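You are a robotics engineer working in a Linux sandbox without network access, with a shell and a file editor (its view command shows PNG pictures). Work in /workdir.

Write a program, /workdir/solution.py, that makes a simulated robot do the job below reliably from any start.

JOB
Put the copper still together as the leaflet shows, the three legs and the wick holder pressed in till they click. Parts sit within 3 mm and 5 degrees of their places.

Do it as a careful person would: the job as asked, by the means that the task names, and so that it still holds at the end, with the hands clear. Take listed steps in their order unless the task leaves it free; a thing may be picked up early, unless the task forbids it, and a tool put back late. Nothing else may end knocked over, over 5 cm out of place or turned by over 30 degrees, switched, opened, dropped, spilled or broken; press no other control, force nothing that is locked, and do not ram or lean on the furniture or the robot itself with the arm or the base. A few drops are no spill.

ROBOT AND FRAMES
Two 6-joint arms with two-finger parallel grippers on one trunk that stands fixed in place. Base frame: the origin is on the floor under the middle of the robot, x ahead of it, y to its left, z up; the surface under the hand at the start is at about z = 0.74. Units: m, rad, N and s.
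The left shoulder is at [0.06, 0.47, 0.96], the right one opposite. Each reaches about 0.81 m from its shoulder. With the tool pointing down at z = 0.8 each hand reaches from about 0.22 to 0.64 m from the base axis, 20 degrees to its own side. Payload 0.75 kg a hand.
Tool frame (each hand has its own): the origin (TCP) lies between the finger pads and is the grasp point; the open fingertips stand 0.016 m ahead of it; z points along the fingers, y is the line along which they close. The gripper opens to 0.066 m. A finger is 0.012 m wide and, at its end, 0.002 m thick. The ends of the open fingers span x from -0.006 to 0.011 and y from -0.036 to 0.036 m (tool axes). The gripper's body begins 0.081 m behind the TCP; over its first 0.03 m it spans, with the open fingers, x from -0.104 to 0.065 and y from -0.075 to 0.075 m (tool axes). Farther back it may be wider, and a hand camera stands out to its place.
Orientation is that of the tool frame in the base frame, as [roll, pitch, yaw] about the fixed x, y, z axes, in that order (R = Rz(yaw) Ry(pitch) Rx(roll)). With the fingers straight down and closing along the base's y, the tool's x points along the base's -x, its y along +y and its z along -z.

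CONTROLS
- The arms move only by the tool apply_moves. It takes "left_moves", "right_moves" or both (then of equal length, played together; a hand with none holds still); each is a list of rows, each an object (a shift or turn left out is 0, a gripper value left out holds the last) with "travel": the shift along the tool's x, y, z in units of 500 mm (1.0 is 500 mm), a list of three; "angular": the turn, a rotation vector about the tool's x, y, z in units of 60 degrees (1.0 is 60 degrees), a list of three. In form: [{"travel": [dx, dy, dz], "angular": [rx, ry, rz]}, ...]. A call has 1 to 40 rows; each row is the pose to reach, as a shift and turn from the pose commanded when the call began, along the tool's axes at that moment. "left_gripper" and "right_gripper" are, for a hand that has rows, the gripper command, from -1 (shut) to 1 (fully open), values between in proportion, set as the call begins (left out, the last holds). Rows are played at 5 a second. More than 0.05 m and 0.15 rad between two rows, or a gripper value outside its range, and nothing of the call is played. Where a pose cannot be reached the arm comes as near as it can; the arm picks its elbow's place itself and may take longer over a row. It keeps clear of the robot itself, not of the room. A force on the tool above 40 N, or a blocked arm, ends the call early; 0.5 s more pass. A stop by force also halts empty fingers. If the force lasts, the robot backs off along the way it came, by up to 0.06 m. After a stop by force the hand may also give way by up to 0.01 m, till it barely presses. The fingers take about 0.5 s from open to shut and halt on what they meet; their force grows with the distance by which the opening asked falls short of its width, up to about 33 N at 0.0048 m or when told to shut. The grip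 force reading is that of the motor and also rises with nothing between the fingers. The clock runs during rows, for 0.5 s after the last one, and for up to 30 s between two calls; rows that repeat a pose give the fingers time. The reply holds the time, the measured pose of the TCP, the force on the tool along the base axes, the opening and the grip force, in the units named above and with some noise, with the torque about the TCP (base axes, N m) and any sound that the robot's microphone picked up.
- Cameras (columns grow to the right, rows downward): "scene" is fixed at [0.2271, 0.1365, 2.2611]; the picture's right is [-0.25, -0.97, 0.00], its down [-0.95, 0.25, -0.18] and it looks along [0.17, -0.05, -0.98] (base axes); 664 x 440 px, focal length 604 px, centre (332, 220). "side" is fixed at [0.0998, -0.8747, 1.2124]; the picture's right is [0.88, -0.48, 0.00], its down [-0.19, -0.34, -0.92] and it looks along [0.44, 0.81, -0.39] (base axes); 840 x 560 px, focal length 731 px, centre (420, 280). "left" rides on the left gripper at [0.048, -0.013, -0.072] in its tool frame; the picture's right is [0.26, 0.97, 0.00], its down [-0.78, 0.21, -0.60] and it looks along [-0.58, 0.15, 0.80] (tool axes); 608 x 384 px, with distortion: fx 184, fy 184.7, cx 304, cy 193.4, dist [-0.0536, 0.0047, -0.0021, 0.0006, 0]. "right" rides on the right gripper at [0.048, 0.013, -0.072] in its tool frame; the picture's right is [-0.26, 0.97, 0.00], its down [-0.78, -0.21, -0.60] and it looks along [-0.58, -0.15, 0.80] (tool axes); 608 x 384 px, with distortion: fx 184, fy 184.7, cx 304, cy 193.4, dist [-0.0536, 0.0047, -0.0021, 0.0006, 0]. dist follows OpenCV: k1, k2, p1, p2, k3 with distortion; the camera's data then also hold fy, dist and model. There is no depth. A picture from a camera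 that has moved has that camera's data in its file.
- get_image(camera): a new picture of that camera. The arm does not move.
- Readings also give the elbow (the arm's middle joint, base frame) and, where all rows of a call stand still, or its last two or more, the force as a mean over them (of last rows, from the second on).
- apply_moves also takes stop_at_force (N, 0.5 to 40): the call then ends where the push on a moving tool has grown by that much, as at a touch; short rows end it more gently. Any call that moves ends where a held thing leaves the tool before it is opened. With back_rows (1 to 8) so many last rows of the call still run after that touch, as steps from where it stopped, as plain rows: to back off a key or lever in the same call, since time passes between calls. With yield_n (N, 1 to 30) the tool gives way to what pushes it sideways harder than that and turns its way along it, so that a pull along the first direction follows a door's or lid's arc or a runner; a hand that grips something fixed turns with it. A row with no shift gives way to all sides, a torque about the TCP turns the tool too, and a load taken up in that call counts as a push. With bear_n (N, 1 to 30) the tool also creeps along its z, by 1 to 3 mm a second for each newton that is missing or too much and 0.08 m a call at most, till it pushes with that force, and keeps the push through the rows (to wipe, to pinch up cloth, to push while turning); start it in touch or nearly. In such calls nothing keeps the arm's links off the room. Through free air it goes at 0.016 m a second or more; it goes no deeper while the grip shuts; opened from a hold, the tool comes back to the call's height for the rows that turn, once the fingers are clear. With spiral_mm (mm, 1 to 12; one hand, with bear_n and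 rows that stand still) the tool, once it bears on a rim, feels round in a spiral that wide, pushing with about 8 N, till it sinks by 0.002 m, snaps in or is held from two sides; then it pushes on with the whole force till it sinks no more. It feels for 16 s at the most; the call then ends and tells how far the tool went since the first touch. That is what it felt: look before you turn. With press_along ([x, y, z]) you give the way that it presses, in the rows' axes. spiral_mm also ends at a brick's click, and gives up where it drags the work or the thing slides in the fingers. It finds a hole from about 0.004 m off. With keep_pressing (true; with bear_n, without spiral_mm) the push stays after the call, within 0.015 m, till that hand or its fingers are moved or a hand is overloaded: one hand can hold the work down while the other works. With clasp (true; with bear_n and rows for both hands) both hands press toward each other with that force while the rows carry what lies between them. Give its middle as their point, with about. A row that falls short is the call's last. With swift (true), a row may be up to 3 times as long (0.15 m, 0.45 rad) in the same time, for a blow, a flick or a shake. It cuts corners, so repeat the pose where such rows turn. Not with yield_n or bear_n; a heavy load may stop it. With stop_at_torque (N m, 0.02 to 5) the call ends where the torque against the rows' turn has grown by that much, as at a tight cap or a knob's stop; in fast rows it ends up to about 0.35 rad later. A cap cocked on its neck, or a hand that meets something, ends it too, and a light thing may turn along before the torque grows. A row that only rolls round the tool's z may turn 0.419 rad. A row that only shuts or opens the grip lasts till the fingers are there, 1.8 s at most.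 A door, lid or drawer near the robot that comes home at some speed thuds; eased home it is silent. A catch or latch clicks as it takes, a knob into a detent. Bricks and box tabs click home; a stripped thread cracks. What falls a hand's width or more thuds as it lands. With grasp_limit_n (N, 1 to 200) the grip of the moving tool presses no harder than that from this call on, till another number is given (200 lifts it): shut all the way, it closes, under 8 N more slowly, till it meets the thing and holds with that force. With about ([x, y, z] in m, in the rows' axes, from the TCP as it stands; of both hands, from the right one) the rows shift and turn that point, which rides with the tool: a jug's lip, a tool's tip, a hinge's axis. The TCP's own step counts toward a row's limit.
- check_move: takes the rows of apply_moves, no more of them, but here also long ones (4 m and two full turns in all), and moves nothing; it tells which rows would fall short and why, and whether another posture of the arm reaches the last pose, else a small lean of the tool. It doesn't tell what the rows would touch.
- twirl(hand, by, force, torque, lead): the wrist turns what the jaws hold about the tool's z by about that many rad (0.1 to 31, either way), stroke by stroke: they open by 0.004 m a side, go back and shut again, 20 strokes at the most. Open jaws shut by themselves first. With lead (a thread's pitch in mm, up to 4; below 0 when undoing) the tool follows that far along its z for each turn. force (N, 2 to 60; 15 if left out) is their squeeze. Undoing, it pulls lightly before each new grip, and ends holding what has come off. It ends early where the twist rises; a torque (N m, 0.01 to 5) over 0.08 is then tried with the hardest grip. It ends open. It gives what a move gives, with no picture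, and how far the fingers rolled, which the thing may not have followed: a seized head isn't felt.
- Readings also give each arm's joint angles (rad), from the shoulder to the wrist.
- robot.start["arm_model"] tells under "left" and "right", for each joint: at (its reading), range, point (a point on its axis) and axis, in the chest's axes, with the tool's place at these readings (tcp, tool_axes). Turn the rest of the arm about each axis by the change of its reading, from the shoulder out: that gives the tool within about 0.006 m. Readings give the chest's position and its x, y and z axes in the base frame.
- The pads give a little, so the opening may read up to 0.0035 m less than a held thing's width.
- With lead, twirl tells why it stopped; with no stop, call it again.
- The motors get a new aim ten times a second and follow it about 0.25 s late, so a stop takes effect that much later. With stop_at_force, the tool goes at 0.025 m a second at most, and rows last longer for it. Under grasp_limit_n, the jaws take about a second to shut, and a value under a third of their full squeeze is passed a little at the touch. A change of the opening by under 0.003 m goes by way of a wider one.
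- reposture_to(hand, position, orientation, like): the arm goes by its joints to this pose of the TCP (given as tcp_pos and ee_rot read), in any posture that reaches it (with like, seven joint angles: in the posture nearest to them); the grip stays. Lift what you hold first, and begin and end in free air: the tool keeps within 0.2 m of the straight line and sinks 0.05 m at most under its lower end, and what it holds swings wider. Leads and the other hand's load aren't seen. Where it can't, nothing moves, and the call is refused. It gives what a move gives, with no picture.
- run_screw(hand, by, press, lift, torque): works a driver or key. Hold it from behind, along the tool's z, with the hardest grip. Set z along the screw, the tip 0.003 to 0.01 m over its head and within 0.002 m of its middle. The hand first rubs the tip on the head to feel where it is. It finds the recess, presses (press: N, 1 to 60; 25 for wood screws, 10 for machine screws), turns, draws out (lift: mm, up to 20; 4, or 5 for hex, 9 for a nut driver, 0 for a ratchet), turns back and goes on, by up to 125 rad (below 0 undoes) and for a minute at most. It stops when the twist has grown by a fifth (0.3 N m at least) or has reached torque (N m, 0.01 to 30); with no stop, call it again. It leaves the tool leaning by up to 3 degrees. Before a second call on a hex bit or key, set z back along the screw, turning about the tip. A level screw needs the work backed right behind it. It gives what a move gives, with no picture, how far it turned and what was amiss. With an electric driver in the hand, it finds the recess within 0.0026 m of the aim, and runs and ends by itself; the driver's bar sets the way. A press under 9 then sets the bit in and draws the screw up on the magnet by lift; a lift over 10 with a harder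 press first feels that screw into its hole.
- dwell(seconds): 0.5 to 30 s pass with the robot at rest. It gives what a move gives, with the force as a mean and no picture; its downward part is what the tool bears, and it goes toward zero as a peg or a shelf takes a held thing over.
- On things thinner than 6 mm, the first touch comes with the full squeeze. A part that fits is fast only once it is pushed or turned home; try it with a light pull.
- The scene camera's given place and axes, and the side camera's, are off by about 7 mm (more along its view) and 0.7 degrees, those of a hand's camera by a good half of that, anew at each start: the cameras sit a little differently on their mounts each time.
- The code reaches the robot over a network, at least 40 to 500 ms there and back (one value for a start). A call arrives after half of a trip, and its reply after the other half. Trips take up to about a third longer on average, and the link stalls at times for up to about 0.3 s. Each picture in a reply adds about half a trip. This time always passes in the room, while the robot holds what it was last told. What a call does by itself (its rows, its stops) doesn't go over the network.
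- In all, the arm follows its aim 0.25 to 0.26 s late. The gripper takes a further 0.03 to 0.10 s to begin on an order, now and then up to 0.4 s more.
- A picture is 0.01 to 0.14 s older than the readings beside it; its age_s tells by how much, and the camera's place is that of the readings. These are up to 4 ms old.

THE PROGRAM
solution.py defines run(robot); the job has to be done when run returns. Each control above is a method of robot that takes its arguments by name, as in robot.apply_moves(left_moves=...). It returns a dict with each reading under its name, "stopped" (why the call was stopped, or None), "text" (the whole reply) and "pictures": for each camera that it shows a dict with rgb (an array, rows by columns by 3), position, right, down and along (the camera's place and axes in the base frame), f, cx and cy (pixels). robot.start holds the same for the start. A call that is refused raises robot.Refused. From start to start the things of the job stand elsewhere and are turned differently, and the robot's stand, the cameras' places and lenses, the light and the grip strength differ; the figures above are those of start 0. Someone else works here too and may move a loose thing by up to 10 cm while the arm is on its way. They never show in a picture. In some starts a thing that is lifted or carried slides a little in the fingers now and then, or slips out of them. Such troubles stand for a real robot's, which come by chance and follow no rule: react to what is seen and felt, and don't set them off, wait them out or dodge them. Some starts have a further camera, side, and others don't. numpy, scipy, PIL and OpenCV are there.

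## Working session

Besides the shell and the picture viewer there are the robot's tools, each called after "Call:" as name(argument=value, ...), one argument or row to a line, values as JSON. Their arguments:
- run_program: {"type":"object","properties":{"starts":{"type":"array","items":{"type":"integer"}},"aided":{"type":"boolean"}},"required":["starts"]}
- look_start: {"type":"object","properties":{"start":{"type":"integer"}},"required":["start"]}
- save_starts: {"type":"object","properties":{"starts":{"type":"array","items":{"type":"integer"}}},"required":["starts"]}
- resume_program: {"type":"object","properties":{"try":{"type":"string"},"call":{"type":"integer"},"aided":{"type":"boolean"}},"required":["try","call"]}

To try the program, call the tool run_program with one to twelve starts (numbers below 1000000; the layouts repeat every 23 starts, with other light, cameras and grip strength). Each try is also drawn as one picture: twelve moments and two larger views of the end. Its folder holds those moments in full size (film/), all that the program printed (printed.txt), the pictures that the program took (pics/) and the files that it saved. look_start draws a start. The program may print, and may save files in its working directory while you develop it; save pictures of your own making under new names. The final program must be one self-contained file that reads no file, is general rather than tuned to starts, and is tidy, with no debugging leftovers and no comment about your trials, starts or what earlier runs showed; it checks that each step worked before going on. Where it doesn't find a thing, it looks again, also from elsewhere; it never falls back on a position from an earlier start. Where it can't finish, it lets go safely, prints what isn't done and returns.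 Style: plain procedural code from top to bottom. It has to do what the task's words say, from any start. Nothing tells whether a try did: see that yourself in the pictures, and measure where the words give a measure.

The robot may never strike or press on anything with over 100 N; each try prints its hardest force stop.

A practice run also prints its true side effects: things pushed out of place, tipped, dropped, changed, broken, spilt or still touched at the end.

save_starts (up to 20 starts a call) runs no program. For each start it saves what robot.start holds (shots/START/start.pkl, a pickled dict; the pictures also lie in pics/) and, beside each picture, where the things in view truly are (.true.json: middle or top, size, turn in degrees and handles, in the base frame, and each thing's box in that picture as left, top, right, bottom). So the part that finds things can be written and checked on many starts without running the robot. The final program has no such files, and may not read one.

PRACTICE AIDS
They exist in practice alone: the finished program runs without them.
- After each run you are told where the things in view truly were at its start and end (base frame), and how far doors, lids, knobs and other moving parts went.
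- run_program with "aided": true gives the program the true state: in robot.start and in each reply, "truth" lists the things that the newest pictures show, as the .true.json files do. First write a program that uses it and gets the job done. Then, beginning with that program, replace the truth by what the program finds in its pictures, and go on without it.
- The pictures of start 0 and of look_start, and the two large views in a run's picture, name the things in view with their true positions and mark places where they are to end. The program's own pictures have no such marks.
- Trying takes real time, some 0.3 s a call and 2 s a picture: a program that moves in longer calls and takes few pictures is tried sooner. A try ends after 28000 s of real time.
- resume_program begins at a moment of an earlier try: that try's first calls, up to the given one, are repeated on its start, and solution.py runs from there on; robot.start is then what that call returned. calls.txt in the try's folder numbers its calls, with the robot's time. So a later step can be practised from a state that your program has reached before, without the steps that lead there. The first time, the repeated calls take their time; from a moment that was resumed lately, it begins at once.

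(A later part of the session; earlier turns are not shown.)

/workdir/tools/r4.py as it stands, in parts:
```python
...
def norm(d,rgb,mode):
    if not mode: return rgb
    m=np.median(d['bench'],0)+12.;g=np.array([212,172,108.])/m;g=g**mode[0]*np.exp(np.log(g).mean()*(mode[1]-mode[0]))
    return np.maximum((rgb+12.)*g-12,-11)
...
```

View /workdir/runs/033_start156/film.png

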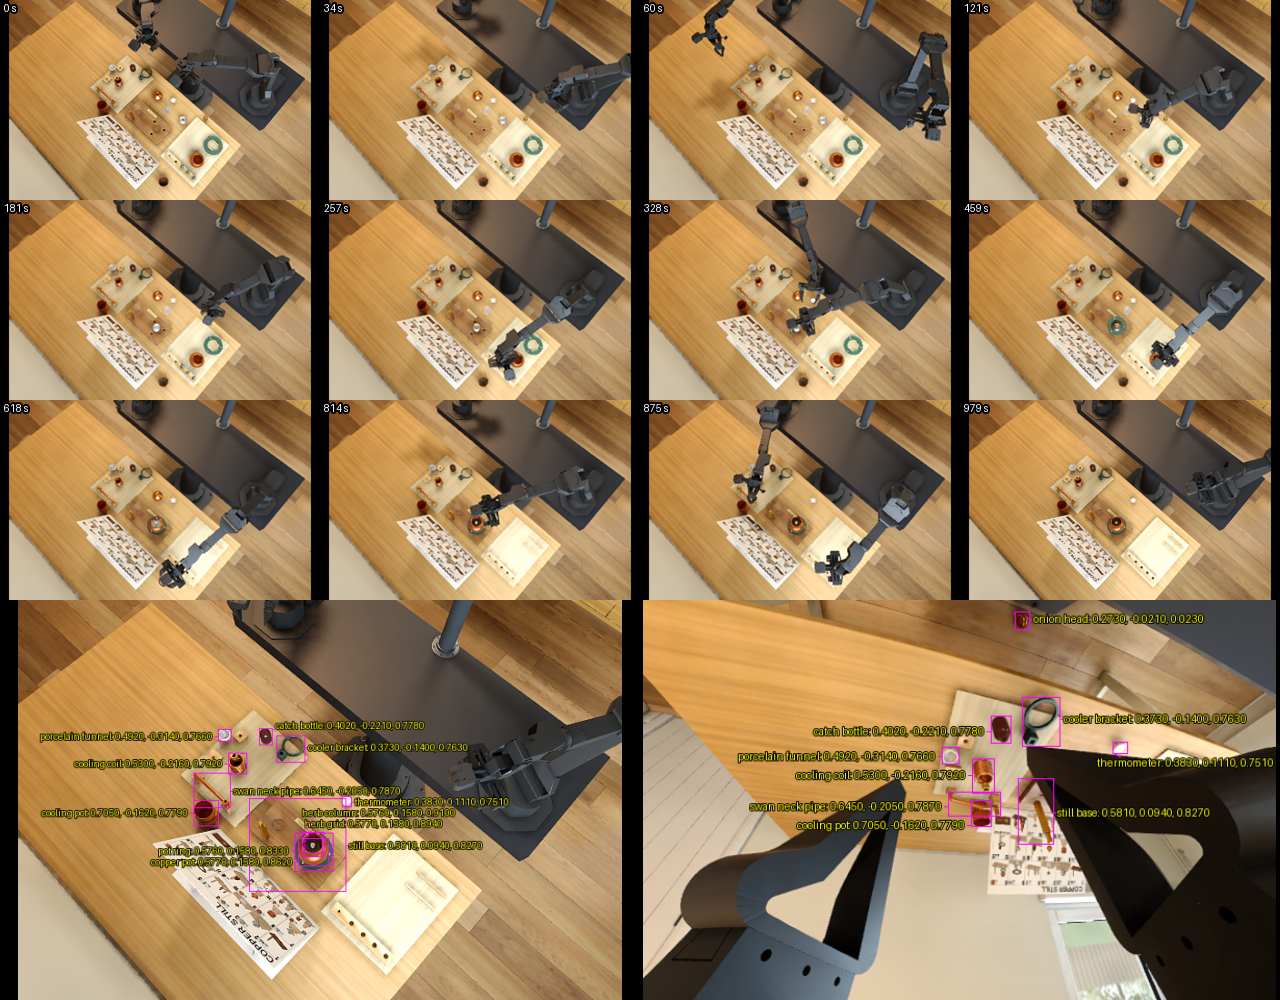

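```bash
cd /workdir/runs/033_start156; ls; ls pics | wc -l; ls pics | grep png | tr '\n' ' ' | cut -c1-3000; echo; grep -v -E "^[0-9]+ [0-9.]+ s (apply_moves|get_image)$" calls.txt | head; sed -n 345,420p calls.txt | tr '\n' ';'
```

```text
calls.txt
film
film.png
pics
printed.txt
solution.py
450
000_left.png 000_right.png 000_scene.png 000_side.png 005_scene.png 008_left.png 010_left.png 013_left.png 015_left.png 018_left.png 020_left.png 023_left.png 028_right.png 030_right.png 033_right.png 035_right.png 038_right.png 040_right.png 043_right.png 046_scene.png 052_left.png 054_left.png 056_left.png 061_left.png 065_left.png 066_right.png 068_left.png 069_right.png 075_left.png 076_right.png 078_left.png 079_right.png 081_left.png 082_right.png 084_left.png 085_right.png 090_left.png 091_right.png 095_left.png 096_right.png 102_left.png 104_left.png 106_left.png 111_left.png 116_left.png 117_right.png 119_left.png 120_right.png 122_left.png 123_right.png 127_left.png 128_right.png 131_left.png 132_right.png 134_left.png 135_right.png 139_left.png 140_right.png 149_left.png 151_left.png 153_left.png 158_left.png 161_left.png 162_right.png 165_left.png 166_right.png 168_left.png 169_right.png 171_left.png 172_right.png 174_left.png 175_right.png 181_left.png 182_right.png 185_left.png 186_right.png 190_left.png 191_right.png 196_left.png 198_left.png 200_left.png 204_left.png 208_left.png 209_right.png 211_left.png 212_right.png 214_left.png 215_right.png 217_left.png 218_right.png 221_left.png 222_right.png 224_left.png 225_right.png 230_left.png 231_right.png 235_left.png 237_left.png 239_left.png 244_left.png 247_left.png 248_right.png 250_left.png 251_right.png 257_left.png 258_right.png 260_left.png 261_right.png 265_left.png 266_right.png 271_left.png 273_left.png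 275_left.png 279_left.png 282_left.png 283_right.png 286_left.png 287_right.png 290_left.png 291_right.png 295_left.png 296_right.png 300_left.png 303_left.png 305_left.png 309_left.png 312_left.png 313_right.png 315_left.png 316_right.png 321_left.png 322_right.png 326_left.png 327_right.png 331_left.png 333_left.png 335_left.png 341_left.png 343_left.png 346_scene.png 348_left.png 350_left.png 352_left.png 356_left.png 358_left.png 360_left.png 365_left.png 368_left.png 369_right.png 371_left.png 372_right.png 377_left.png 378_right.png 383_left.png 384_right.png 388_left.png 390_left.png 392_left.png 394_left.png 396_left.png 401_left.png 404_left.png 405_right.png 407_left.png 408_right.png 410_left.png 411_right.png 415_left.png 416_right.png 420_left.png 421_right.png 426_left.png 428_left.png 430_left.png 432_left.png 434_left.png 438_left.png 444_scene.png 446_right.png 447_right.png 448_right.png 450_left.png 452_left.png 454_left.png 456_left.png 458_left.png 461_left.png 463_left.png 465_left.png 467_left.png 469_left.png 472_right.png 474_right.png 477_right.png 479_right.png 481_right.png 483_right.png 485_right.png 489_left.png 491_left.png 493_left.png 495_scene.png 497_right.png 499_right.png 501_right.png 503_left.png 505_left.png 507_left.png 509_left.png 511_left.png 514_left.png 516_left.png 518_left.png 520_left.png 522_left.png 525_right.png 527_right.png 529_right.png 531_right.png 534_right.png 536_right.png 538_right.png 541_left.png 543_left.png 54

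345 589.3 s apply_moves;346 595.2 s apply_moves;347 605.0 s apply_moves;348 605.2 s get_image;349 607.1 s apply_moves;350 607.2 s get_image;351 609.0 s apply_moves;352 609.2 s get_image;353 610.5 s apply_moves;354 610.7 s get_image;355 612.0 s apply_moves;356 612.2 s get_image;357 614.2 s apply_moves;358 615.2 s apply_moves;359 617.7 s apply_moves;360 617.9 s get_image;361 622.3 s apply_moves;362 627.7 s apply_moves;363 627.9 s get_image;364 628.1 s get_image;365 630.4 s apply_moves;366 630.6 s get_image;367 630.8 s get_image;368 632.3 s apply_moves;369 632.5 s get_image;370 632.7 s get_image;371 634.2 s apply_moves;372 635.5 s apply_moves;373 636.8 s apply_moves;374 637.0 s get_image;375 637.3 s get_image;376 638.8 s apply_moves;377 640.1 s apply_moves;378 642.4 s apply_moves;379 642.6 s get_image;380 642.8 s get_image;381 644.9 s apply_moves;382 651.2 s apply_moves;383 654.8 s apply_moves;384 654.9 s get_image;385 657.0 s apply_moves;386 657.2 s get_image;387 659.0 s apply_moves;388 659.2 s get_image;389 660.6 s apply_moves;390 660.8 s get_image;391 662.0 s apply_moves;392 662.2 s get_image;393 663.6 s apply_moves;394 664.7 s apply_moves;395 667.0 s apply_moves;396 667.2 s get_image;397 669.2 s apply_moves;398 671.7 s apply_moves;399 673.2 s apply_moves;400 679.0 s apply_moves;401 682.5 s apply_moves;402 682.7 s get_image;403 691.1 s apply_moves;404 691.2 s get_image;405 691.7 s get_image;406 692.2 s get_image;407 700.3 s apply_moves;408 700.5 s get_image;409 702.6 s apply_moves;410 702.8 s get_image;411 705.7 s apply_moves;412 705.9 s get_image;413 711.2 s apply_moves;414 711.4 s get_image;415 718.0 s apply_moves;416 718.2 s get_image;417 723.3 s apply_moves;418 723.5 s get_image;419 728.0 s apply_moves;420 728.2 s get_image;
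```

```bash
cd /workdir/runs/033_start156/pics; python3 -c "
import cv2,numpy as np
L=['426_left','434_left','438_left','444_scene']
I=[cv2.resize(cv2.imread(n+'.png'),(760,480)) for n in L]
cv2.imwrite('/workdir/v/a.png',np.vstack([np.hstack(I[:2]),np.hstack(I[2:])]))"
```

```text
(no output)
```

View /workdir/v/a.png

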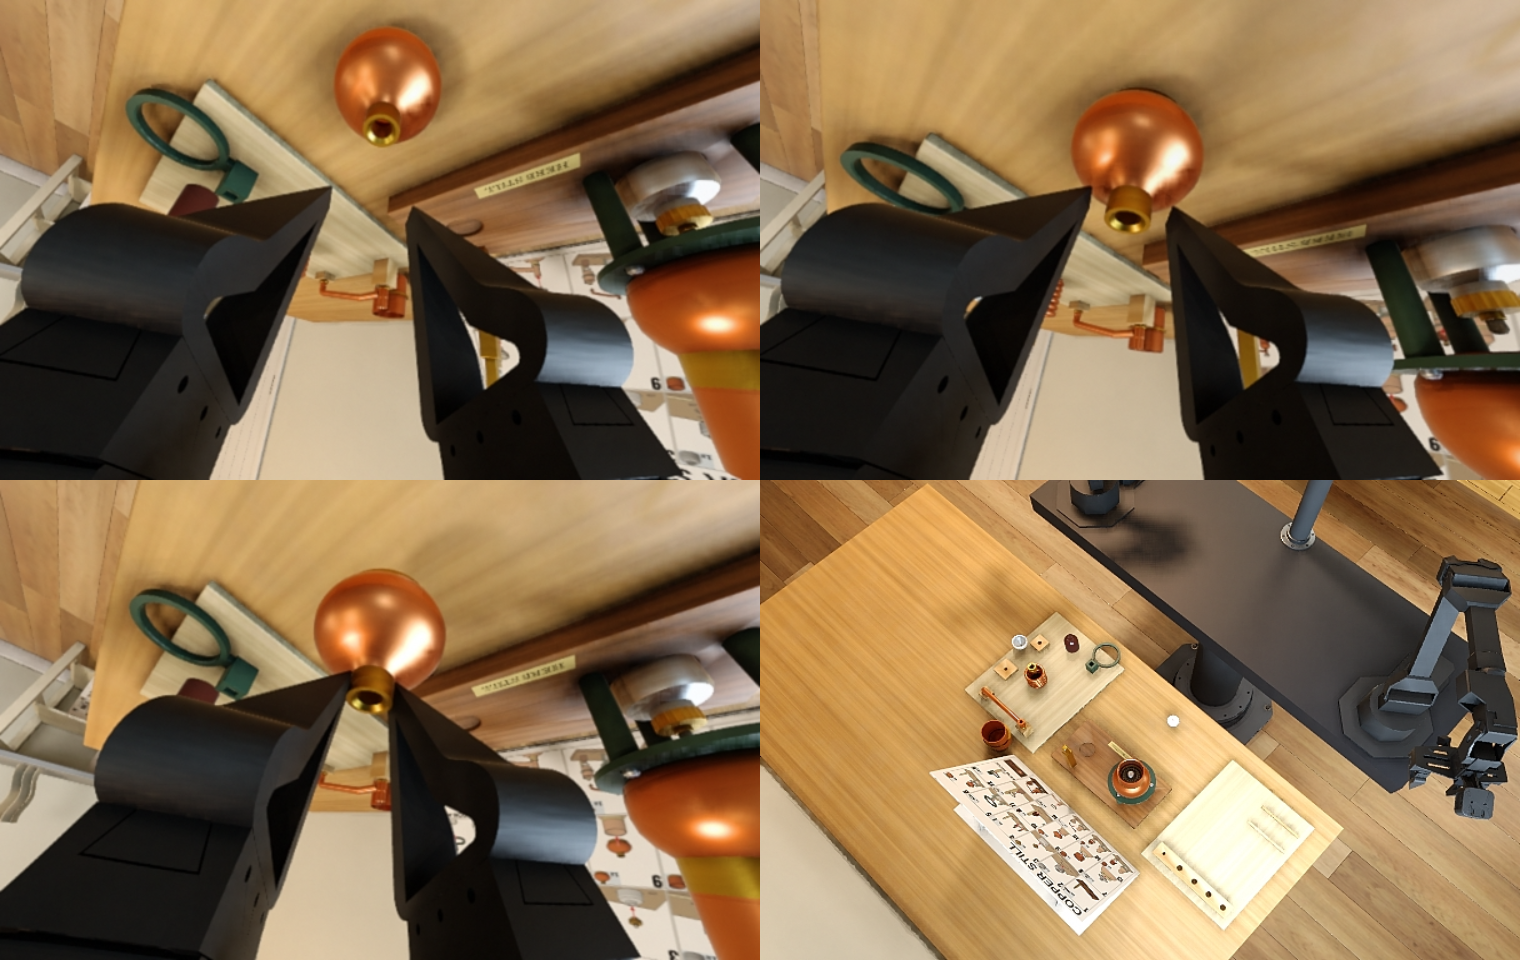

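Call:
run_program(
  starts=[163,164,165,166,167,168,169,170],
)

```text
start 163: the program ran to its end; ended at 1025 s after 676 calls; force stops 0; side effects: none; picture: runs/034_start163/film.png
truly, at the start (base frame, m): still base middle [0.547, 0.089, 0.827], turned -77.0 degrees; spirit burner middle [0.693, 0.37, 0.759], turned -41.0 degrees; pot ring middle [0.375, 0.462, 0.759], turned -90.0 degrees; copper pot middle [0.325, 0.33, 0.783], turned -78.0 degrees; herb grid middle [0.398, 0.222, 0.753], turned 95.0 degrees; herb column middle [0.345, 0.126, 0.763], turned 15.0 degrees; onion head middle [0.502, -0.132, 0.774], turned -89.0 degrees; catch bottle middle [0.693, -0.181, 0.77], turned 160.0 degrees; porcelain funnel middle [0.416, -0.372, 0.758], turned 67.0 degrees; cooler bracket middle [0.356, -0.064, 0.76], turned 29.0 degrees; cooling pot middle [0.508, -0.362, 0.779], turned 74.0 degrees; cooling coil middle [0.339, -0.287, 0.792], turned -109.0 degrees; swan neck pipe middle [0.583, -0.219, 0.787], turned -89.0 degrees; thermometer middle [0.399, 0.557, 0.751], turned 33.0 degrees; wick holder middle [0.555, 0.451, 0.762], turned -7.0 degrees; stand leg middle [0.59, 0.495, 0.793], turned -90.0 degrees
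truly, at the end (base frame, m): still base middle [0.547, 0.09, 0.827], turned -77.0 degrees; spirit burner middle [0.528, 0.152, 0.777], turned -57.0 degrees; pot ring middle [0.529, 0.151, 0.833], turned -77.0 degrees; copper pot middle [0.529, 0.151, 0.862], turned -86.0 degrees; herb grid middle [0.528, 0.151, 0.894], turned 138.0 degrees; herb column middle [0.529, 0.151, 0.91], turned 26.0 degrees; onion head middle [0.529, 0.151, 0.95], turned -57.0 degrees; catch bottle middle [0.561, 0.011, 0.788], turned 149.0 degrees; porcelain funnel middle [0.562, 0.012, 0.822], turned 21.0 degrees; cooler bracket middle [0.575, 0.014, 0.896], turned -77.0 degrees; cooling pot middle [0.562, 0.011, 0.884], turned 8.0 degrees; cooling coil middle [0.562, 0.01, 0.903], turned 14.0 degrees; swan neck pipe middle [0.545, 0.08, 0.973], turned -77.0 degrees; thermometer middle [0.529, 0.151, 1.007], turned -93.0 degrees; wick holder middle [0.528, 0.152, 0.802], turned -55.0 degrees; stand leg middle [0.516, 0.11, 0.796], turned -167.0 degrees

start 164: the program ran to its end; ended at 923 s after 635 calls; force stops 0; side effects: none; picture: runs/034_start164/film.png
truly, at the start (base frame, m): still base middle [0.482, 0.042, 0.827], turned -89.0 degrees; spirit burner middle [0.698, 0.476, 0.759], turned -173.0 degrees; pot ring middle [0.375, 0.412, 0.759], turned -90.0 degrees; copper pot middle [0.335, 0.045, 0.775], turned 122.0 degrees; herb grid middle [0.356, 0.169, 0.753], turned -63.0 degrees; herb column middle [0.499, 0.222, 0.77], turned 93.0 degrees; onion head middle [0.454, -0.446, 0.766], turned -154.0 degrees; catch bottle middle [0.481, -0.142, 0.778], turned 113.0 degrees; porcelain funnel middle [0.415, -0.266, 0.766], turned 126.0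 degrees; cooler bracket middle [0.275, -0.147, 0.759], turned -179.0 degrees; cooling pot middle [0.672, -0.252, 0.779], turned 8.0 degrees; cooling coil middle [0.338, -0.255, 0.792], turned -129.0 degrees; swan neck pipe middle [0.595, -0.255, 0.787], turned -90.0 degrees; thermometer middle [0.295, 0.315, 0.751], turned -29.0 degrees; wick holder middle [0.665, 0.407, 0.754], turned 146.0 degrees; stand leg middle [0.59, 0.445, 0.793], turned -90.0 degrees
truly, at the end (base frame, m): still base middle [0.482, 0.043, 0.827], turned -89.0 degrees; spirit burner middle [0.477, 0.108, 0.777], turned 147.0 degrees; pot ring middle [0.478, 0.107, 0.833], turned -89.0 degrees; copper pot middle [0.478, 0.106, 0.862], turned 133.0 degrees; herb grid middle [0.479, 0.107, 0.894], turned -73.0 degrees; herb column middle [0.478, 0.107, 0.91], turned -116.0 degrees; onion head middle [0.479, 0.107, 0.95], turned 147.0 degrees; catch bottle middle [0.479, -0.037, 0.788], turned 101.0 degrees; porcelain funnel middle [0.48, -0.037, 0.822], turned 75.0 degrees; cooler bracket middle [0.493, -0.037, 0.896], turned -89.0 degrees; cooling pot middle [0.48, -0.037, 0.884], turned 41.0 degrees; cooling coil middle [0.479, -0.037, 0.903], turned -158.0 degrees; swan neck pipe middle [0.479, 0.034, 0.973], turned -90.0 degrees; thermometer middle [0.479, 0.107, 1.007], turned -69.0 degrees; wick holder middle [0.477, 0.108, 0.802], turned 175.0 degrees; stand leg middle [0.456, 0.069, 0.796], turned 171.0 degrees

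start 165: the program ran to its end; ended at 972 s after 668 calls; force stops 0; side effects: none; picture: runs/034_start165/film.png
truly, at the start (base frame, m): still base middle [0.538, 0.029, 0.827], turned -91.0 degrees; spirit burner middle [0.711, 0.327, 0.759], turned 87.0 degrees; pot ring middle [0.356, 0.428, 0.759], turned -90.0 degrees; copper pot middle [0.334, 0.277, 0.783], turned 42.0 degrees; herb grid middle [0.33, 0.158, 0.753], turned -164.0 degrees; herb column middle [0.442, 0.253, 0.771], turned 102.0 degrees; onion head middle [0.414, -0.169, 0.774], turned -122.0 degrees; catch bottle middle [0.31, -0.237, 0.778], turned 98.0 degrees; porcelain funnel middle [0.443, -0.401, 0.758], turned 82.0 degrees; cooler bracket middle [0.356, 0.002, 0.755], turned -114.0 degrees; cooling pot middle [0.677, -0.215, 0.779], turned 76.0 degrees; cooling coil middle [0.359, -0.405, 0.788], turned -159.0 degrees; swan neck pipe middle [0.595, -0.255, 0.787], turned -90.0 degrees; thermometer middle [0.53, 0.475, 0.759], turned 97.0 degrees; wick holder middle [0.688, 0.383, 0.754], turned -76.0 degrees; stand leg middle [0.572, 0.461, 0.793], turned -90.0 degrees
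truly, at the end (base frame, m): still base middle [0.537, 0.029, 0.827], turned -91.0 degrees; spirit burner middle [0.535, 0.094, 0.777], turned 86.0 degrees; pot ring middle [0.535, 0.094, 0.833], turned 149.0 degrees; copper pot middle [0.535, 0.094, 0.862], turned 21.0 degrees; herb grid middle [0.535, 0.093, 0.894], turned -25.0 degrees; herb column middle [0.535, 0.093, 0.91], turned 91.0 degrees; onion head middle [0.535, 0.093, 0.95], turned -110.0 degrees; catch bottle middle [0.532, -0.051, 0.788], turned 56.0 degrees; porcelain funnel middle [0.533, -0.05, 0.822], turned 72.0 degrees; cooler bracket middle [0.545, -0.051, 0.896], turned -91.0 degrees; cooling pot middle [0.533, -0.051, 0.884], turned 88.0 degrees; cooling coil middle [0.532, -0.052, 0.903], turned -60.0 degrees; swan neck pipe middle [0.533, 0.02, 0.973], turned -91.0 degrees; thermometer middle [0.534, 0.093, 1.007], turned 82.0 degrees; wick holder middle [0.535, 0.094, 0.802], turned -107.0 degrees; stand leg middle [0.512, 0.056, 0.796], turned -131.0 degrees

start 166: the program ran to its end; ended at 1050 s after 760 calls; force stops 0; side effects: none; picture: runs/034_start166/film.png
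truly, at the start (base frame, m): still base middle [0.537, 0.096, 0.827], turned -87.0 degrees; spirit burner middle [0.544, 0.556, 0.762], turned 59.0 degrees; pot ring middle [0.375, 0.462, 0.759], turned -90.0 degrees; copper pot middle [0.502, 0.319, 0.783], turned -3.0 degrees; herb grid middle [0.729, 0.471, 0.753], turned -115.0 degrees; herb column middle [0.374, 0.192, 0.763], turned 10.0 degrees; onion head middle [0.386, 0.095, 0.766], turned 98.0 degrees; catch bottle middle [0.269, -0.273, 0.758], turned 94.0 degrees; porcelain funnel middle [0.441, -0.289, 0.766], turned 44.0 degrees; cooler bracket middle [0.362, -0.026, 0.755], turned -15.0 degrees; cooling pot middle [0.549, -0.376, 0.779], turned 136.0 degrees; cooling coil middle [0.409, -0.149, 0.792], turned 174.0 degrees; swan neck pipe middle [0.595, -0.205, 0.787], turned -90.0 degrees; thermometer middle [0.43, 0.302, 0.759], turned -92.0 degrees; wick holder middle [0.285, 0.208, 0.754], turned 114.0 degrees; stand leg middle [0.59, 0.495, 0.793], turned -90.0 degrees
truly, at the end (base frame, m): still base middle [0.537, 0.096, 0.827], turned -87.0 degrees; spirit burner middle [0.529, 0.16, 0.777], turned 43.0 degrees; pot ring middle [0.53, 0.161, 0.833], turned -88.0 degrees; copper pot middle [0.531, 0.16, 0.862], turned -11.0 degrees; herb grid middle [0.53, 0.16, 0.894], turned -153.0 degrees; herb column middle [0.531, 0.16, 0.91], turned 32.0 degrees; onion head middle [0.531, 0.159, 0.95], turned 122.0 degrees; catch bottle middle [0.537, 0.015, 0.788], turned -61.0 degrees; porcelain funnel middle [0.537, 0.016, 0.822], turned 128.0 degrees; cooler bracket middle [0.551, 0.016, 0.896], turned -87.0 degrees; cooling pot middle [0.538, 0.015, 0.884], turned -133.0 degrees; cooling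 coil middle [0.537, 0.015, 0.903], turned -172.0 degrees; swan neck pipe middle [0.534, 0.087, 0.973], turned -88.0 degrees; thermometer middle [0.531, 0.16, 1.007], turned -120.0 degrees; wick holder middle [0.529, 0.16, 0.802], turned 137.0 degrees; stand leg middle [0.51, 0.121, 0.796], turned 163.0 degrees

start 167: the program ran to its end; ended at 1549 s after 817 calls; force stops 0; side effects: none; picture: runs/034_start167/film.png
truly, at the start (base frame, m): still base middle [0.541, 0.078, 0.827], turned -93.0 degrees; spirit burner middle [0.419, 0.289, 0.767], turned -63.0 degrees; pot ring middle [0.382, 0.415, 0.759], turned -89.0 degrees; copper pot middle [0.363, 0.17, 0.775], turned 147.0 degrees; herb grid middle [0.756, 0.331, 0.753], turned -31.0 degrees; herb column middle [0.391, -0.009, 0.763], turned -42.0 degrees; onion head middle [0.505, -0.157, 0.774], turned -85.0 degrees; catch bottle middle [0.299, 0.037, 0.77], turned -19.0 degrees; porcelain funnel middle [0.535, -0.43, 0.758], turned 95.0 degrees; cooler bracket middle [0.393, -0.153, 0.763], turned -112.0 degrees; cooling pot middle [0.346, -0.385, 0.787], turned 78.0 degrees; cooling coil middle [0.441, -0.394, 0.789], turned 7.0 degrees; swan neck pipe middle [0.593, -0.238, 0.787], turned -85.0 degrees; thermometer middle [0.282, 0.395, 0.751], turned -104.0 degrees; wick holder middle [0.332, 0.334, 0.762], turned 179.0 degrees; stand leg middle [0.597, 0.452, 0.793], turned -89.0 degrees
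truly, at the end (base frame, m): still base middle [0.542, 0.078, 0.827], turned -93.0 degrees; spirit burner middle [0.54, 0.143, 0.777], turned -66.0 degrees; pot ring middle [0.541, 0.143, 0.833], turned -93.0 degrees; copper pot middle [0.541, 0.143, 0.862], turned 160.0 degrees; herb grid middle [0.541, 0.142, 0.894], turned -113.0 degrees; herb column middle [0.542, 0.143, 0.91], turned -15.0 degrees; onion head middle [0.542, 0.144, 0.95], turned 92.0 degrees; catch bottle middle [0.534, -0.001, 0.788], turned -32.0 degrees; porcelain funnel middle [0.535, 0.0, 0.822], turned 83.0 degrees; cooler bracket middle [0.547, -0.002, 0.896], turned -93.0 degrees; cooling pot middle [0.535, -0.001, 0.884], turned 155.0 degrees; cooling coil middle [0.534, -0.001, 0.903], turned 124.0 degrees; swan neck pipe middle [0.538, 0.071, 0.973], turned -93.0 degrees; thermometer middle [0.542, 0.143, 1.007], turned -6.0 degrees; wick holder middle [0.54, 0.143, 0.802], turned 176.0 degrees; stand leg middle [0.517, 0.106, 0.796], turned 168.0 degrees

start 168: the program ran to its end; ended at 1208 s after 759 calls; force stops 0; side effects: none; picture: runs/034_start168/film.png
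truly, at the start (base frame, m): still base middle [0.522, -0.07, 0.827], turned -88.0 degrees; spirit burner middle [0.496, 0.294, 0.767], turned 117.0 degrees; pot ring middle [0.381, 0.323, 0.759], turned -92.0 degrees; copper pot middle [0.365, 0.039, 0.775], turned -146.0 degrees; herb grid middle [0.695, 0.364, 0.753], turned -68.0 degrees; herb column middle [0.335, -0.094, 0.763], turned -105.0 degrees; onion head middle [0.413, -0.543, 0.766], turned 173.0 degrees; catch bottle middle [0.358, -0.379, 0.778], turned 167.0 degrees; porcelain funnel middle [0.539, -0.311, 0.766], turned 177.0 degrees; cooler bracket middle [0.294, -0.267, 0.761], turned 24.0 degrees; cooling pot middle [0.519, -0.512, 0.779], turned 63.0 degrees; cooling coil middle [0.394, -0.18, 0.784], turned -88.0 degrees; swan neck pipe middle [0.595, -0.355, 0.787], turned -90.0 degrees; thermometer middle [0.518, 0.111, 0.751], turned 29.0 degrees; wick holder middle [0.658, 0.244, 0.751], turned -163.0 degrees; stand leg middle [0.597, 0.349, 0.793], turned -92.0 degrees
truly, at the end (base frame, m): still base middle [0.522, -0.069, 0.827], turned -88.0 degrees; spirit burner middle [0.515, -0.004, 0.777], turned 118.0 degrees; pot ring middle [0.516, -0.005, 0.833], turned 31.0 degrees; copper pot middle [0.516, -0.005, 0.862], turned -166.0 degrees; herb grid middle [0.515, -0.005, 0.894], turned -88.0 degrees; herb column middle [0.516, -0.005, 0.91], turned -83.0 degrees; onion head middle [0.516, -0.005, 0.95], turned -71.0 degrees; catch bottle middle [0.52, -0.149, 0.788], turned 128.0 degrees; porcelain funnel middle [0.521, -0.148, 0.822], turned -161.0 degrees; cooler bracket middle [0.534, -0.149, 0.896], turned -88.0 degrees; cooling pot middle [0.52, -0.149, 0.884], turned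 104.0 degrees; cooling coil middle [0.519, -0.149, 0.903], turned -117.0 degrees; swan neck pipe middle [0.517, -0.077, 0.973], turned -89.0 degrees; thermometer middle [0.516, -0.005, 1.007], turned 70.0 degrees; wick holder middle [0.515, -0.004, 0.802], turned -30.0 degrees; stand leg middle [0.495, -0.043, 0.796], turned -122.0 degrees

start 169: the program ran to its end; ended at 956 s after 655 calls; force stops 0; side effects: none; picture: runs/034_start169/film.png
truly, at the start (base frame, m): still base middle [0.473, 0.013, 0.827], turned 22.0 degrees; spirit burner middle [0.492, 0.426, 0.767], turned -86.0 degrees; pot ring middle [0.375, 0.362, 0.759], turned -90.0 degrees; copper pot middle [0.341, 0.192, 0.783], turned -3.0 degrees; herb grid middle [0.524, 0.245, 0.761], turned -95.0 degrees; herb column middle [0.696, 0.278, 0.763], turned -18.0 degrees; onion head middle [0.506, -0.512, 0.766], turned 125.0 degrees; catch bottle middle [0.541, -0.212, 0.778], turned -16.0 degrees; porcelain funnel middle [0.555, -0.143, 0.758], turned -143.0 degrees; cooler bracket middle [0.296, -0.226, 0.761], turned 24.0 degrees; cooling pot middle [0.31, -0.37, 0.787], turned -118.0 degrees; cooling coil middle [0.418, -0.269, 0.792], turned 83.0 degrees; swan neck pipe middle [0.595, -0.305, 0.787], turned -90.0 degrees; thermometer middle [0.407, 0.445, 0.751], turned -88.0 degrees; wick holder middle [0.579, 0.449, 0.754], turned -142.0 degrees; stand leg middle [0.59, 0.395, 0.793], turned -90.0 degrees
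truly, at the end (base frame, m): still base middle [0.472, 0.014, 0.827], turned 22.0 degrees; spirit burner middle [0.414, -0.014, 0.777], turned -133.0 degrees; pot ring middle [0.414, -0.015, 0.833], turned -98.0 degrees; copper pot middle [0.414, -0.014, 0.862], turned -11.0 degrees; herb grid middle [0.414, -0.015, 0.894], turned -133.0 degrees; herb column middle [0.414, -0.014, 0.91], turned -46.0 degrees; onion head middle [0.414, -0.014, 0.95], turned 177.0 degrees; catch bottle middle [0.548, 0.04, 0.788], turned 97.0 degrees; porcelain funnel middle [0.548, 0.04, 0.822], turned -69.0 degrees; cooler bracket middle [0.543, 0.052, 0.896], turned 22.0 degrees; cooling pot middle [0.548, 0.041, 0.884], turned -167.0 degrees; cooling coil middle [0.549, 0.04, 0.903], turned 13.0 degrees; swan neck pipe middle [0.482, 0.013, 0.973], turned 22.0 degrees; thermometer middle [0.414, -0.014, 1.007], turned -58.0 degrees; wick holder middle [0.414, -0.014, 0.802], turned -101.0 degrees; stand leg middle [0.457, -0.02, 0.796], turned -117.0 degrees

start 170: the program ran to its end; ended at 1079 s after 690 calls; force stops 0; side effects: none; picture: runs/034_start170/film.png
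truly, at the start (base frame, m): still base middle [0.545, 0.035, 0.827], turned -93.0 degrees; spirit burner middle [0.29, 0.323, 0.765], turned -85.0 degrees; pot ring middle [0.367, 0.418, 0.759], turned -90.0 degrees; copper pot middle [0.389, 0.135, 0.775], turned -31.0 degrees; herb grid middle [0.64, 0.39, 0.757], turned 179.0 degrees; herb column middle [0.517, 0.249, 0.771], turned 89.0 degrees; onion head middle [0.688, -0.262, 0.766], turned 40.0 degrees; catch bottle middle [0.278, -0.155, 0.77], turned -148.0 degrees; porcelain funnel middle [0.337, -0.35, 0.766], turned -5.0 degrees; cooler bracket middle [0.373, -0.003, 0.755], turned 140.0 degrees; cooling pot middle [0.454, -0.441, 0.779], turned -71.0 degrees; cooling coil middle [0.354, -0.188, 0.792], turned -41.0 degrees; swan neck pipe middle [0.595, -0.255, 0.787], turned -90.0 degrees; thermometer middle [0.427, 0.323, 0.759], turned -149.0 degrees; wick holder middle [0.503, 0.401, 0.762], turned -10.0 degrees; stand leg middle [0.582, 0.453, 0.793], turned -90.0 degrees
truly, at the end (base frame, m): still base middle [0.544, 0.036, 0.827], turned -93.0 degrees; spirit burner middle [0.543, 0.101, 0.777], turned 163.0 degrees; pot ring middle [0.545, 0.1, 0.833], turned 147.0 degrees; copper pot middle [0.545, 0.1, 0.862], turned -15.0 degrees; herb grid middle [0.545, 0.1, 0.894], turned 114.0 degrees; herb column middle [0.545, 0.1, 0.91], turned 65.0 degrees; onion head middle [0.546, 0.1, 0.95], turned 90.0 degrees; catch bottle middle [0.536, -0.044, 0.788], turned -82.0 degrees; porcelain funnel middle [0.537, -0.043, 0.822], turned 50.0 degrees; cooler bracket middle [0.549, -0.045, 0.896], turned -93.0 degrees; cooling pot middle [0.537, -0.045, 0.884], turned -73.0 degrees; cooling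 coil middle [0.536, -0.045, 0.903], turned -11.0 degrees; swan neck pipe middle [0.54, 0.028, 0.973], turned -94.0 degrees; thermometer middle [0.546, 0.1, 1.007], turned -103.0 degrees; wick holder middle [0.543, 0.101, 0.802], turned -34.0 degrees; stand leg middle [0.52, 0.064, 0.796], turned -133.0 degrees
```

```bash
cd /workdir; cat > tools/o2.py <<'EOF'
import numpy as np
# base x y yaw | burner ring pot grid column onion bottle funnel bracket coolpot coil pipe thermo wick leg (mm)
D={155:"407 171 -43 356 212 357 213 357 213 358 213 357 214 357 214 463 114 461 114 472 123 463 114 462 113 410 163 357 213 356 212 370 170",
157:"533 36 -96 536 102 537 101 537 101 538 101 537 101 537 101 522 -43 522 -42 535 -44 523 -43 522 -43 529 29 536 101 536 102 510 66",
158:"520 116 -102 529 181 530 181 530 180 531 180 530 181 529 181 500 38 501 38 513 36 500 40 499 39 514 110 529 181 529 181 500 148",
159:"487 7 -8 422 12 423 11 423 11 423 10 423 11 422 11 565 -8 565 -9 567 5 565 -8 565 -8 494 1 423 11 422 12 457 -15",
160:"549 46 -91 546 112 547 111 547 111 547 112 547 111 547 111 543 -34 542 -34 557 -34 544 -33 545 -33 545 39 546 111 546 112 524 74",
161:"531 51 -87 524 116 524 116 525 116 525 115 525 116 525 116 532 -29 531 -29 544 -28 531 -30 529 -29 527 43 525 115 524 116 504 77",
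162:"410 49 -45 361 91 362 92 362 91 362 91 362 91 363 92 464 -10 465 -10 474 -1 464 -11 464 -12 413 39 362 91 361 91 373 49",
163:"547 90 -77 528 152 529 151 529 151 528 151 529 151 529 151 561 11 562 12 575 14 562 11 562 10 545 80 529 151 528 152 516 110",
164:"482 43 -89 477 108 478 107 478 106 479 107 478 107 479 107 479 -37 480 -37 493 -37 480 -37 479 -37 479 34 479 107 477 108 456 69",
165:"537 29 -91 535 94 535 94 535 94 535 93 535 93 535 93 532 -51 533 -50 545 -51 533 -51 532 -52 533 20 534 93 535 94 512 56",
166:"537 96 -87 529 160 530 161 531 160 530 160 531 160 531 159 537 15 537 16 551 16 538 15 537 15 534 87 531 160 529 160 510 121",
167:"542 78 -93 540 143 541 143 541 143 541 142 542 143 542 144 534 -1 535 0 547 -2 535 -1 534 -1 538 71 542 143 540 143 517 106",
168:"522 -69 -88 515 -4 516 -5 516 -5 515 -5 516 -5 516 -5 520 -149 521 -148 534 -149 520 -149 519 -149 517 -77 516 -5 515 -4 495 -43",
169:"472 14 22 414 -14 414 -15 414 -14 414 -15 414 -14 414 -14 548 40 548 40 543 52 548 41 549 40 482 13 414 -14 414 -14 457 -20",
170:"544 36 -93 543 101 545 100 545 100 545 100 545 100 546 100 536 -44 537 -43 549 -45 537 -45 536 -45 540 28 546 100 543 101 520 64"}
N='burner ring pot grid column onion bottle funnel bracket coolpot coil pipe thermo wick leg'.split()
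p,c=(-65,-4),(80,-4)
W=np.array([p]*6+[c,c,(80,9.5),c,c,(7.5,-4),p,p,(-26.9,-26)])
for s,t in D.items():
    v=np.array(t.split(),float);a=np.radians(v[2]);R=np.array([[np.cos(a),-np.sin(a)],[np.sin(a),np.cos(a)]])
    e=np.linalg.norm((v[3:].reshape(-1,2)-v[:2])@R-W,axis=1);print(s,'worst',N[e.argmax()],e.max().round(1),'mean',e.mean().round(1))
EOF
python3 tools/o2.py; for r in runs/03[34]*; do echo $r $(ls $r/pics | grep scene.png | tail -n +4) "printed: [$(cat $r/printed.txt)]"; done
python3 - <<'EOF'
import cv2,glob,numpy as np
I=[]
for r in sorted(glob.glob('/workdir/runs/033_start16[12]')+glob.glob('/workdir/runs/034*')):
    P=sorted(glob.glob(r+'/pics/*.png'),key=lambda f:int(f.split('/')[-1].split('_')[0]))
    L=[f for f in P[-8:] if 'left' in f][-2];Rr=[f for f in P if 'right' in f][-2]
    for f in (L,Rr):
        im=cv2.imread(f)[::-1,::-1][20:384,134:474].copy();cv2.putText(im,r[-3:],(5,20),0,0.7,(0,255,255),2);I.append(im)
cv2.imwrite('/workdir/v/a.png',np.vstack([np.hstack(I[k:k+5]) for k in range(0,20,5)]))
EOF
```

```text
155 worst funnel 1.8 mean 0.9
157 worst coolpot 2.3 mean 1.2
158 worst funnel 1.7 mean 0.9
159 worst grid 2.3 mean 1.0
160 worst coil 1.7 mean 0.9
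161 worst coil 2.2 mean 1.0
162 worst pipe 1.9 mean 1.2
163 worst pipe 1.8 mean 1.2
164 worst grid 2.3 mean 1.1
165 worst funnel 1.7 mean 1.0
166 worst onion 2.2 mean 1.1
167 worst funnel 2.1 mean 0.9
168 worst coil 1.8 mean 0.9
169 worst pipe 1.6 mean 0.8
170 worst onion 2.8 mean 1.4
runs/033_start155 printed: []
runs/033_start156 346_scene.png 444_scene.png 495_scene.png printed: [Not in place: onion head, bottle, funnel, bracket, cooling pot, coil, pipe, thermometer]
runs/033_start157 printed: []
runs/033_start158 printed: []
runs/033_start159 printed: []
runs/033_start160 415_scene.png printed: []
runs/033_start161 printed: []
runs/033_start162 484_scene.png 651_scene.png printed: []
runs/034_start163 printed: []
runs/034_start164 printed: []
runs/034_start165 printed: []
runs/034_start166 printed: []
runs/034_start167 printed: []
runs/034_start168 printed: []
runs/034_start169 printed: []
runs/034_start170 printed: []
```

View /workdir/v/a.png

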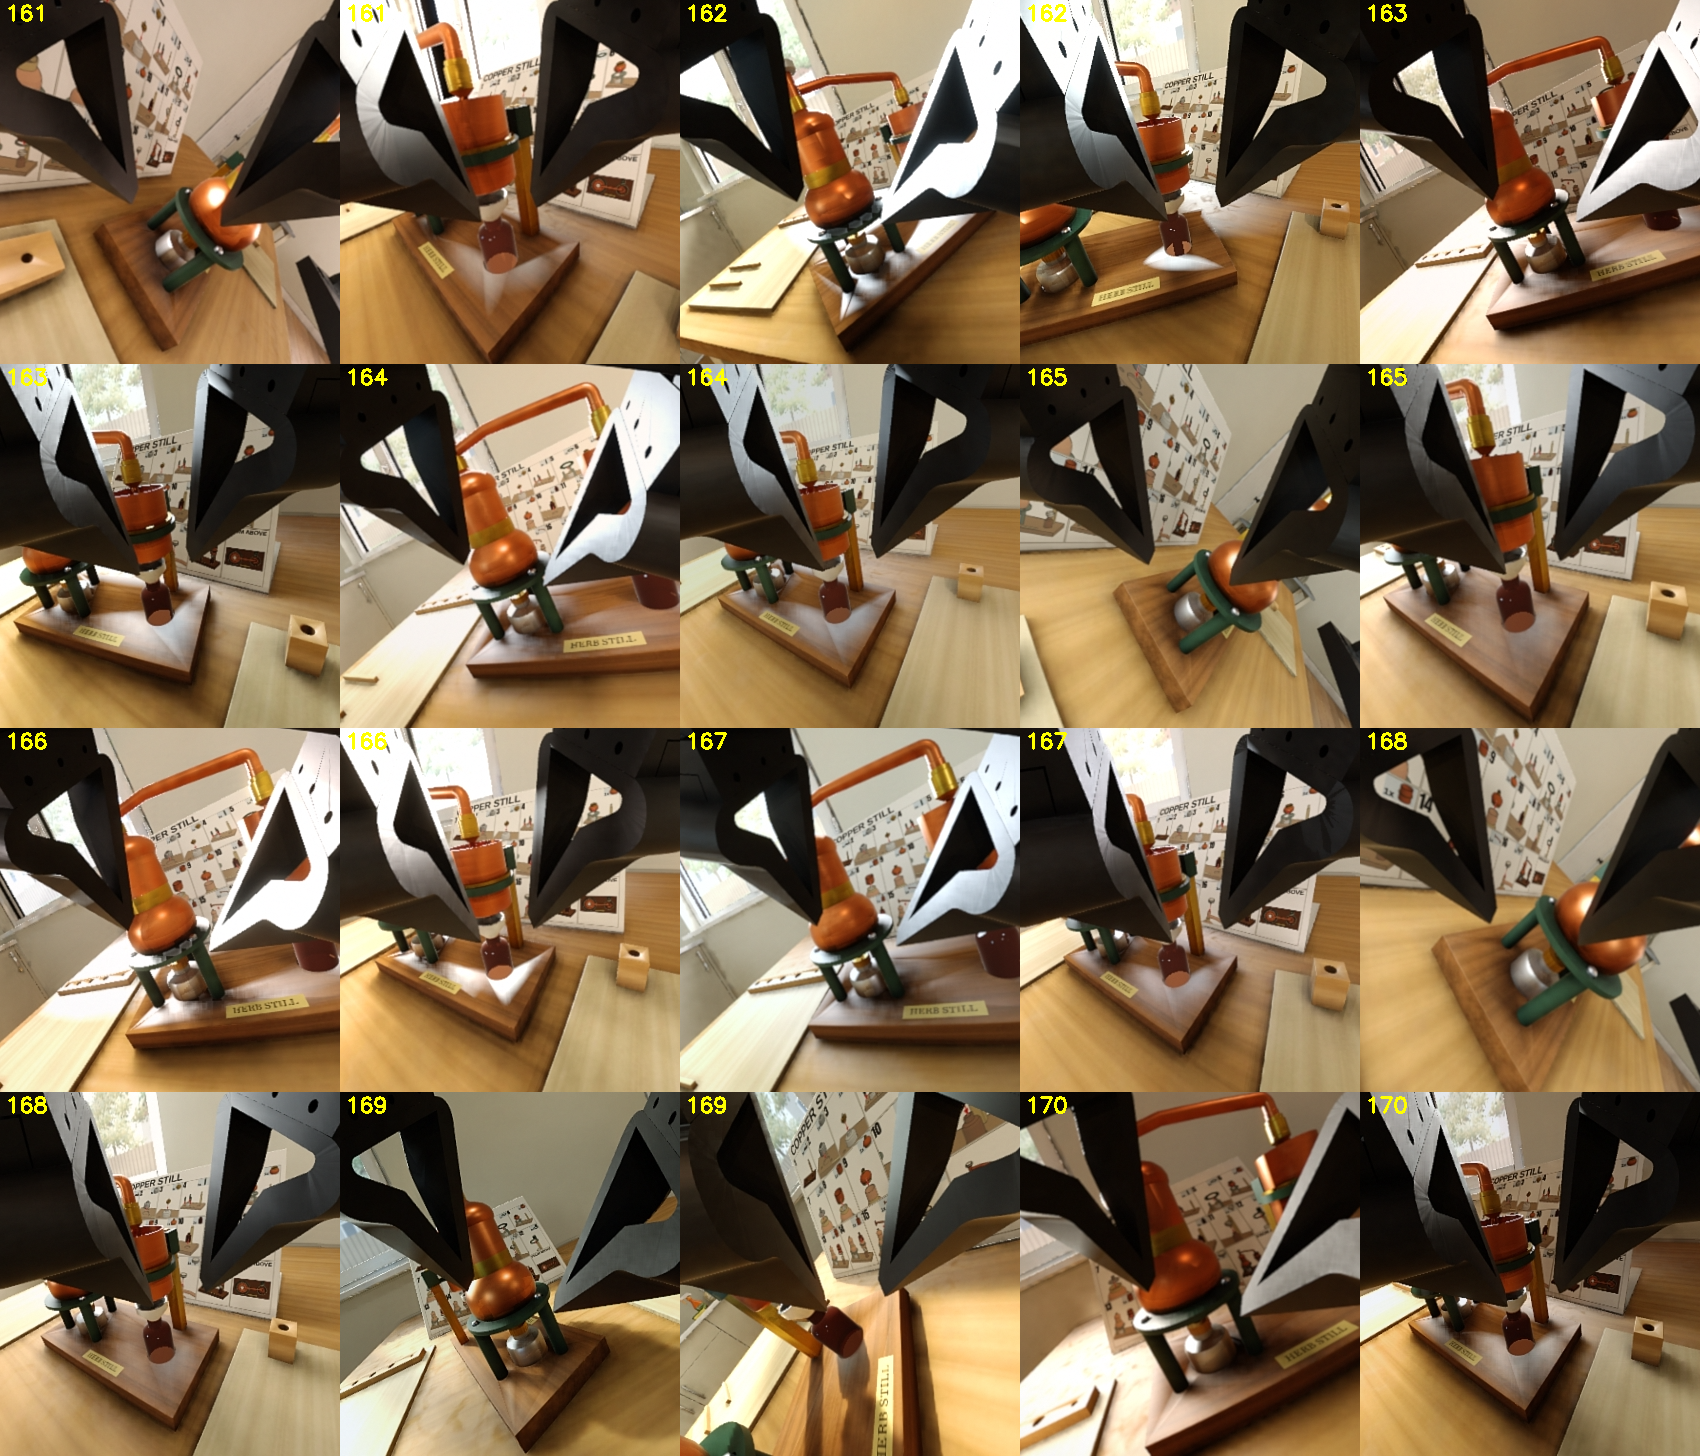

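```bash
cd /workdir; python3 - <<'EOF'
import cv2,glob,numpy as np
rows=[]
for r,n in (('033_start156',346),('033_start160',415),('033_start162',484),('033_start162',651)):
    P=sorted(glob.glob(f'/workdir/runs/{r}/pics/*.png'),key=lambda f:int(f.split('/')[-1].split('_')[0]))
    k=[i for i,f in enumerate(P) if f.endswith(f'/{n}_scene.png')][0];I=[]
    for f in P[k-5:k]+[P[k+1]]:
        im=cv2.resize(cv2.imread(f)[::-1,::-1][:,112:496],(300,300));cv2.putText(im,r[-3:]+' '+f.split('/')[-1][:-4],(5,20),0,0.6,(0,255,255),2);I.append(im)
    rows.append(np.hstack(I))
cv2.imwrite('/workdir/v/a.png',np.vstack(rows))
EOF
cmp solution.py runs/034_start170/solution.py && echo same; grep -n "#" solution.py | grep -v -- "-----" | cut -c1-170
```

```text
same
10:os.environ.setdefault('OPENBLAS_NUM_THREADS', '1')  # the matrices are small, so more threads only cost time
450:# Every thing, camera and arm has a pose in its parent's frame and six entries in one shared covariance.
451:# An arm is a chain: root, joints (with their offsets), flange, and the hand itself, whose pose is a passing error.
732:        # Neighbouring samples err together, so each body counts as only so many of them.
783:# A picture is unrolled round the plumb line through its camera. A thing then looks the same all along a row,
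784:# so one template for each row and attitude scores every place on the table.
805:        # Print is told by its many dark marks, so each colour has a second cell for where the picture is that busy.
937:        scores[:turns // 2] = -np.inf  # it faces the robot
1057:# The very tips are left off, so that they may come down on the table.
1493:CLICKING = {'wick holder': 0.004, **dict.fromkeys(LEGS, 0.002)}  # and from how high they are pressed in
1523:# Friction leaves each joint behind its AIM by some slack, on the side it came from, so the aims lead by as much.
1597:        # Part of any miss is chance and passes, so after a short move only part of it is laid to the aim.
1851:                enter(name, *place)  # it is nowhere else, so it is taken to be hidden
1966:        GRIPS[name][2][GRIPS[name][1] == width] += 3  # other places to pinch it now come first
2148:        # A click may go unheard. A leg is then tried by pulling, but the wick holder would lift the burner.
2159:            withdraw(robot, hand, depth + 0.004 - height)  # wedged askew, it would only twist in the fingers if it were turned
```

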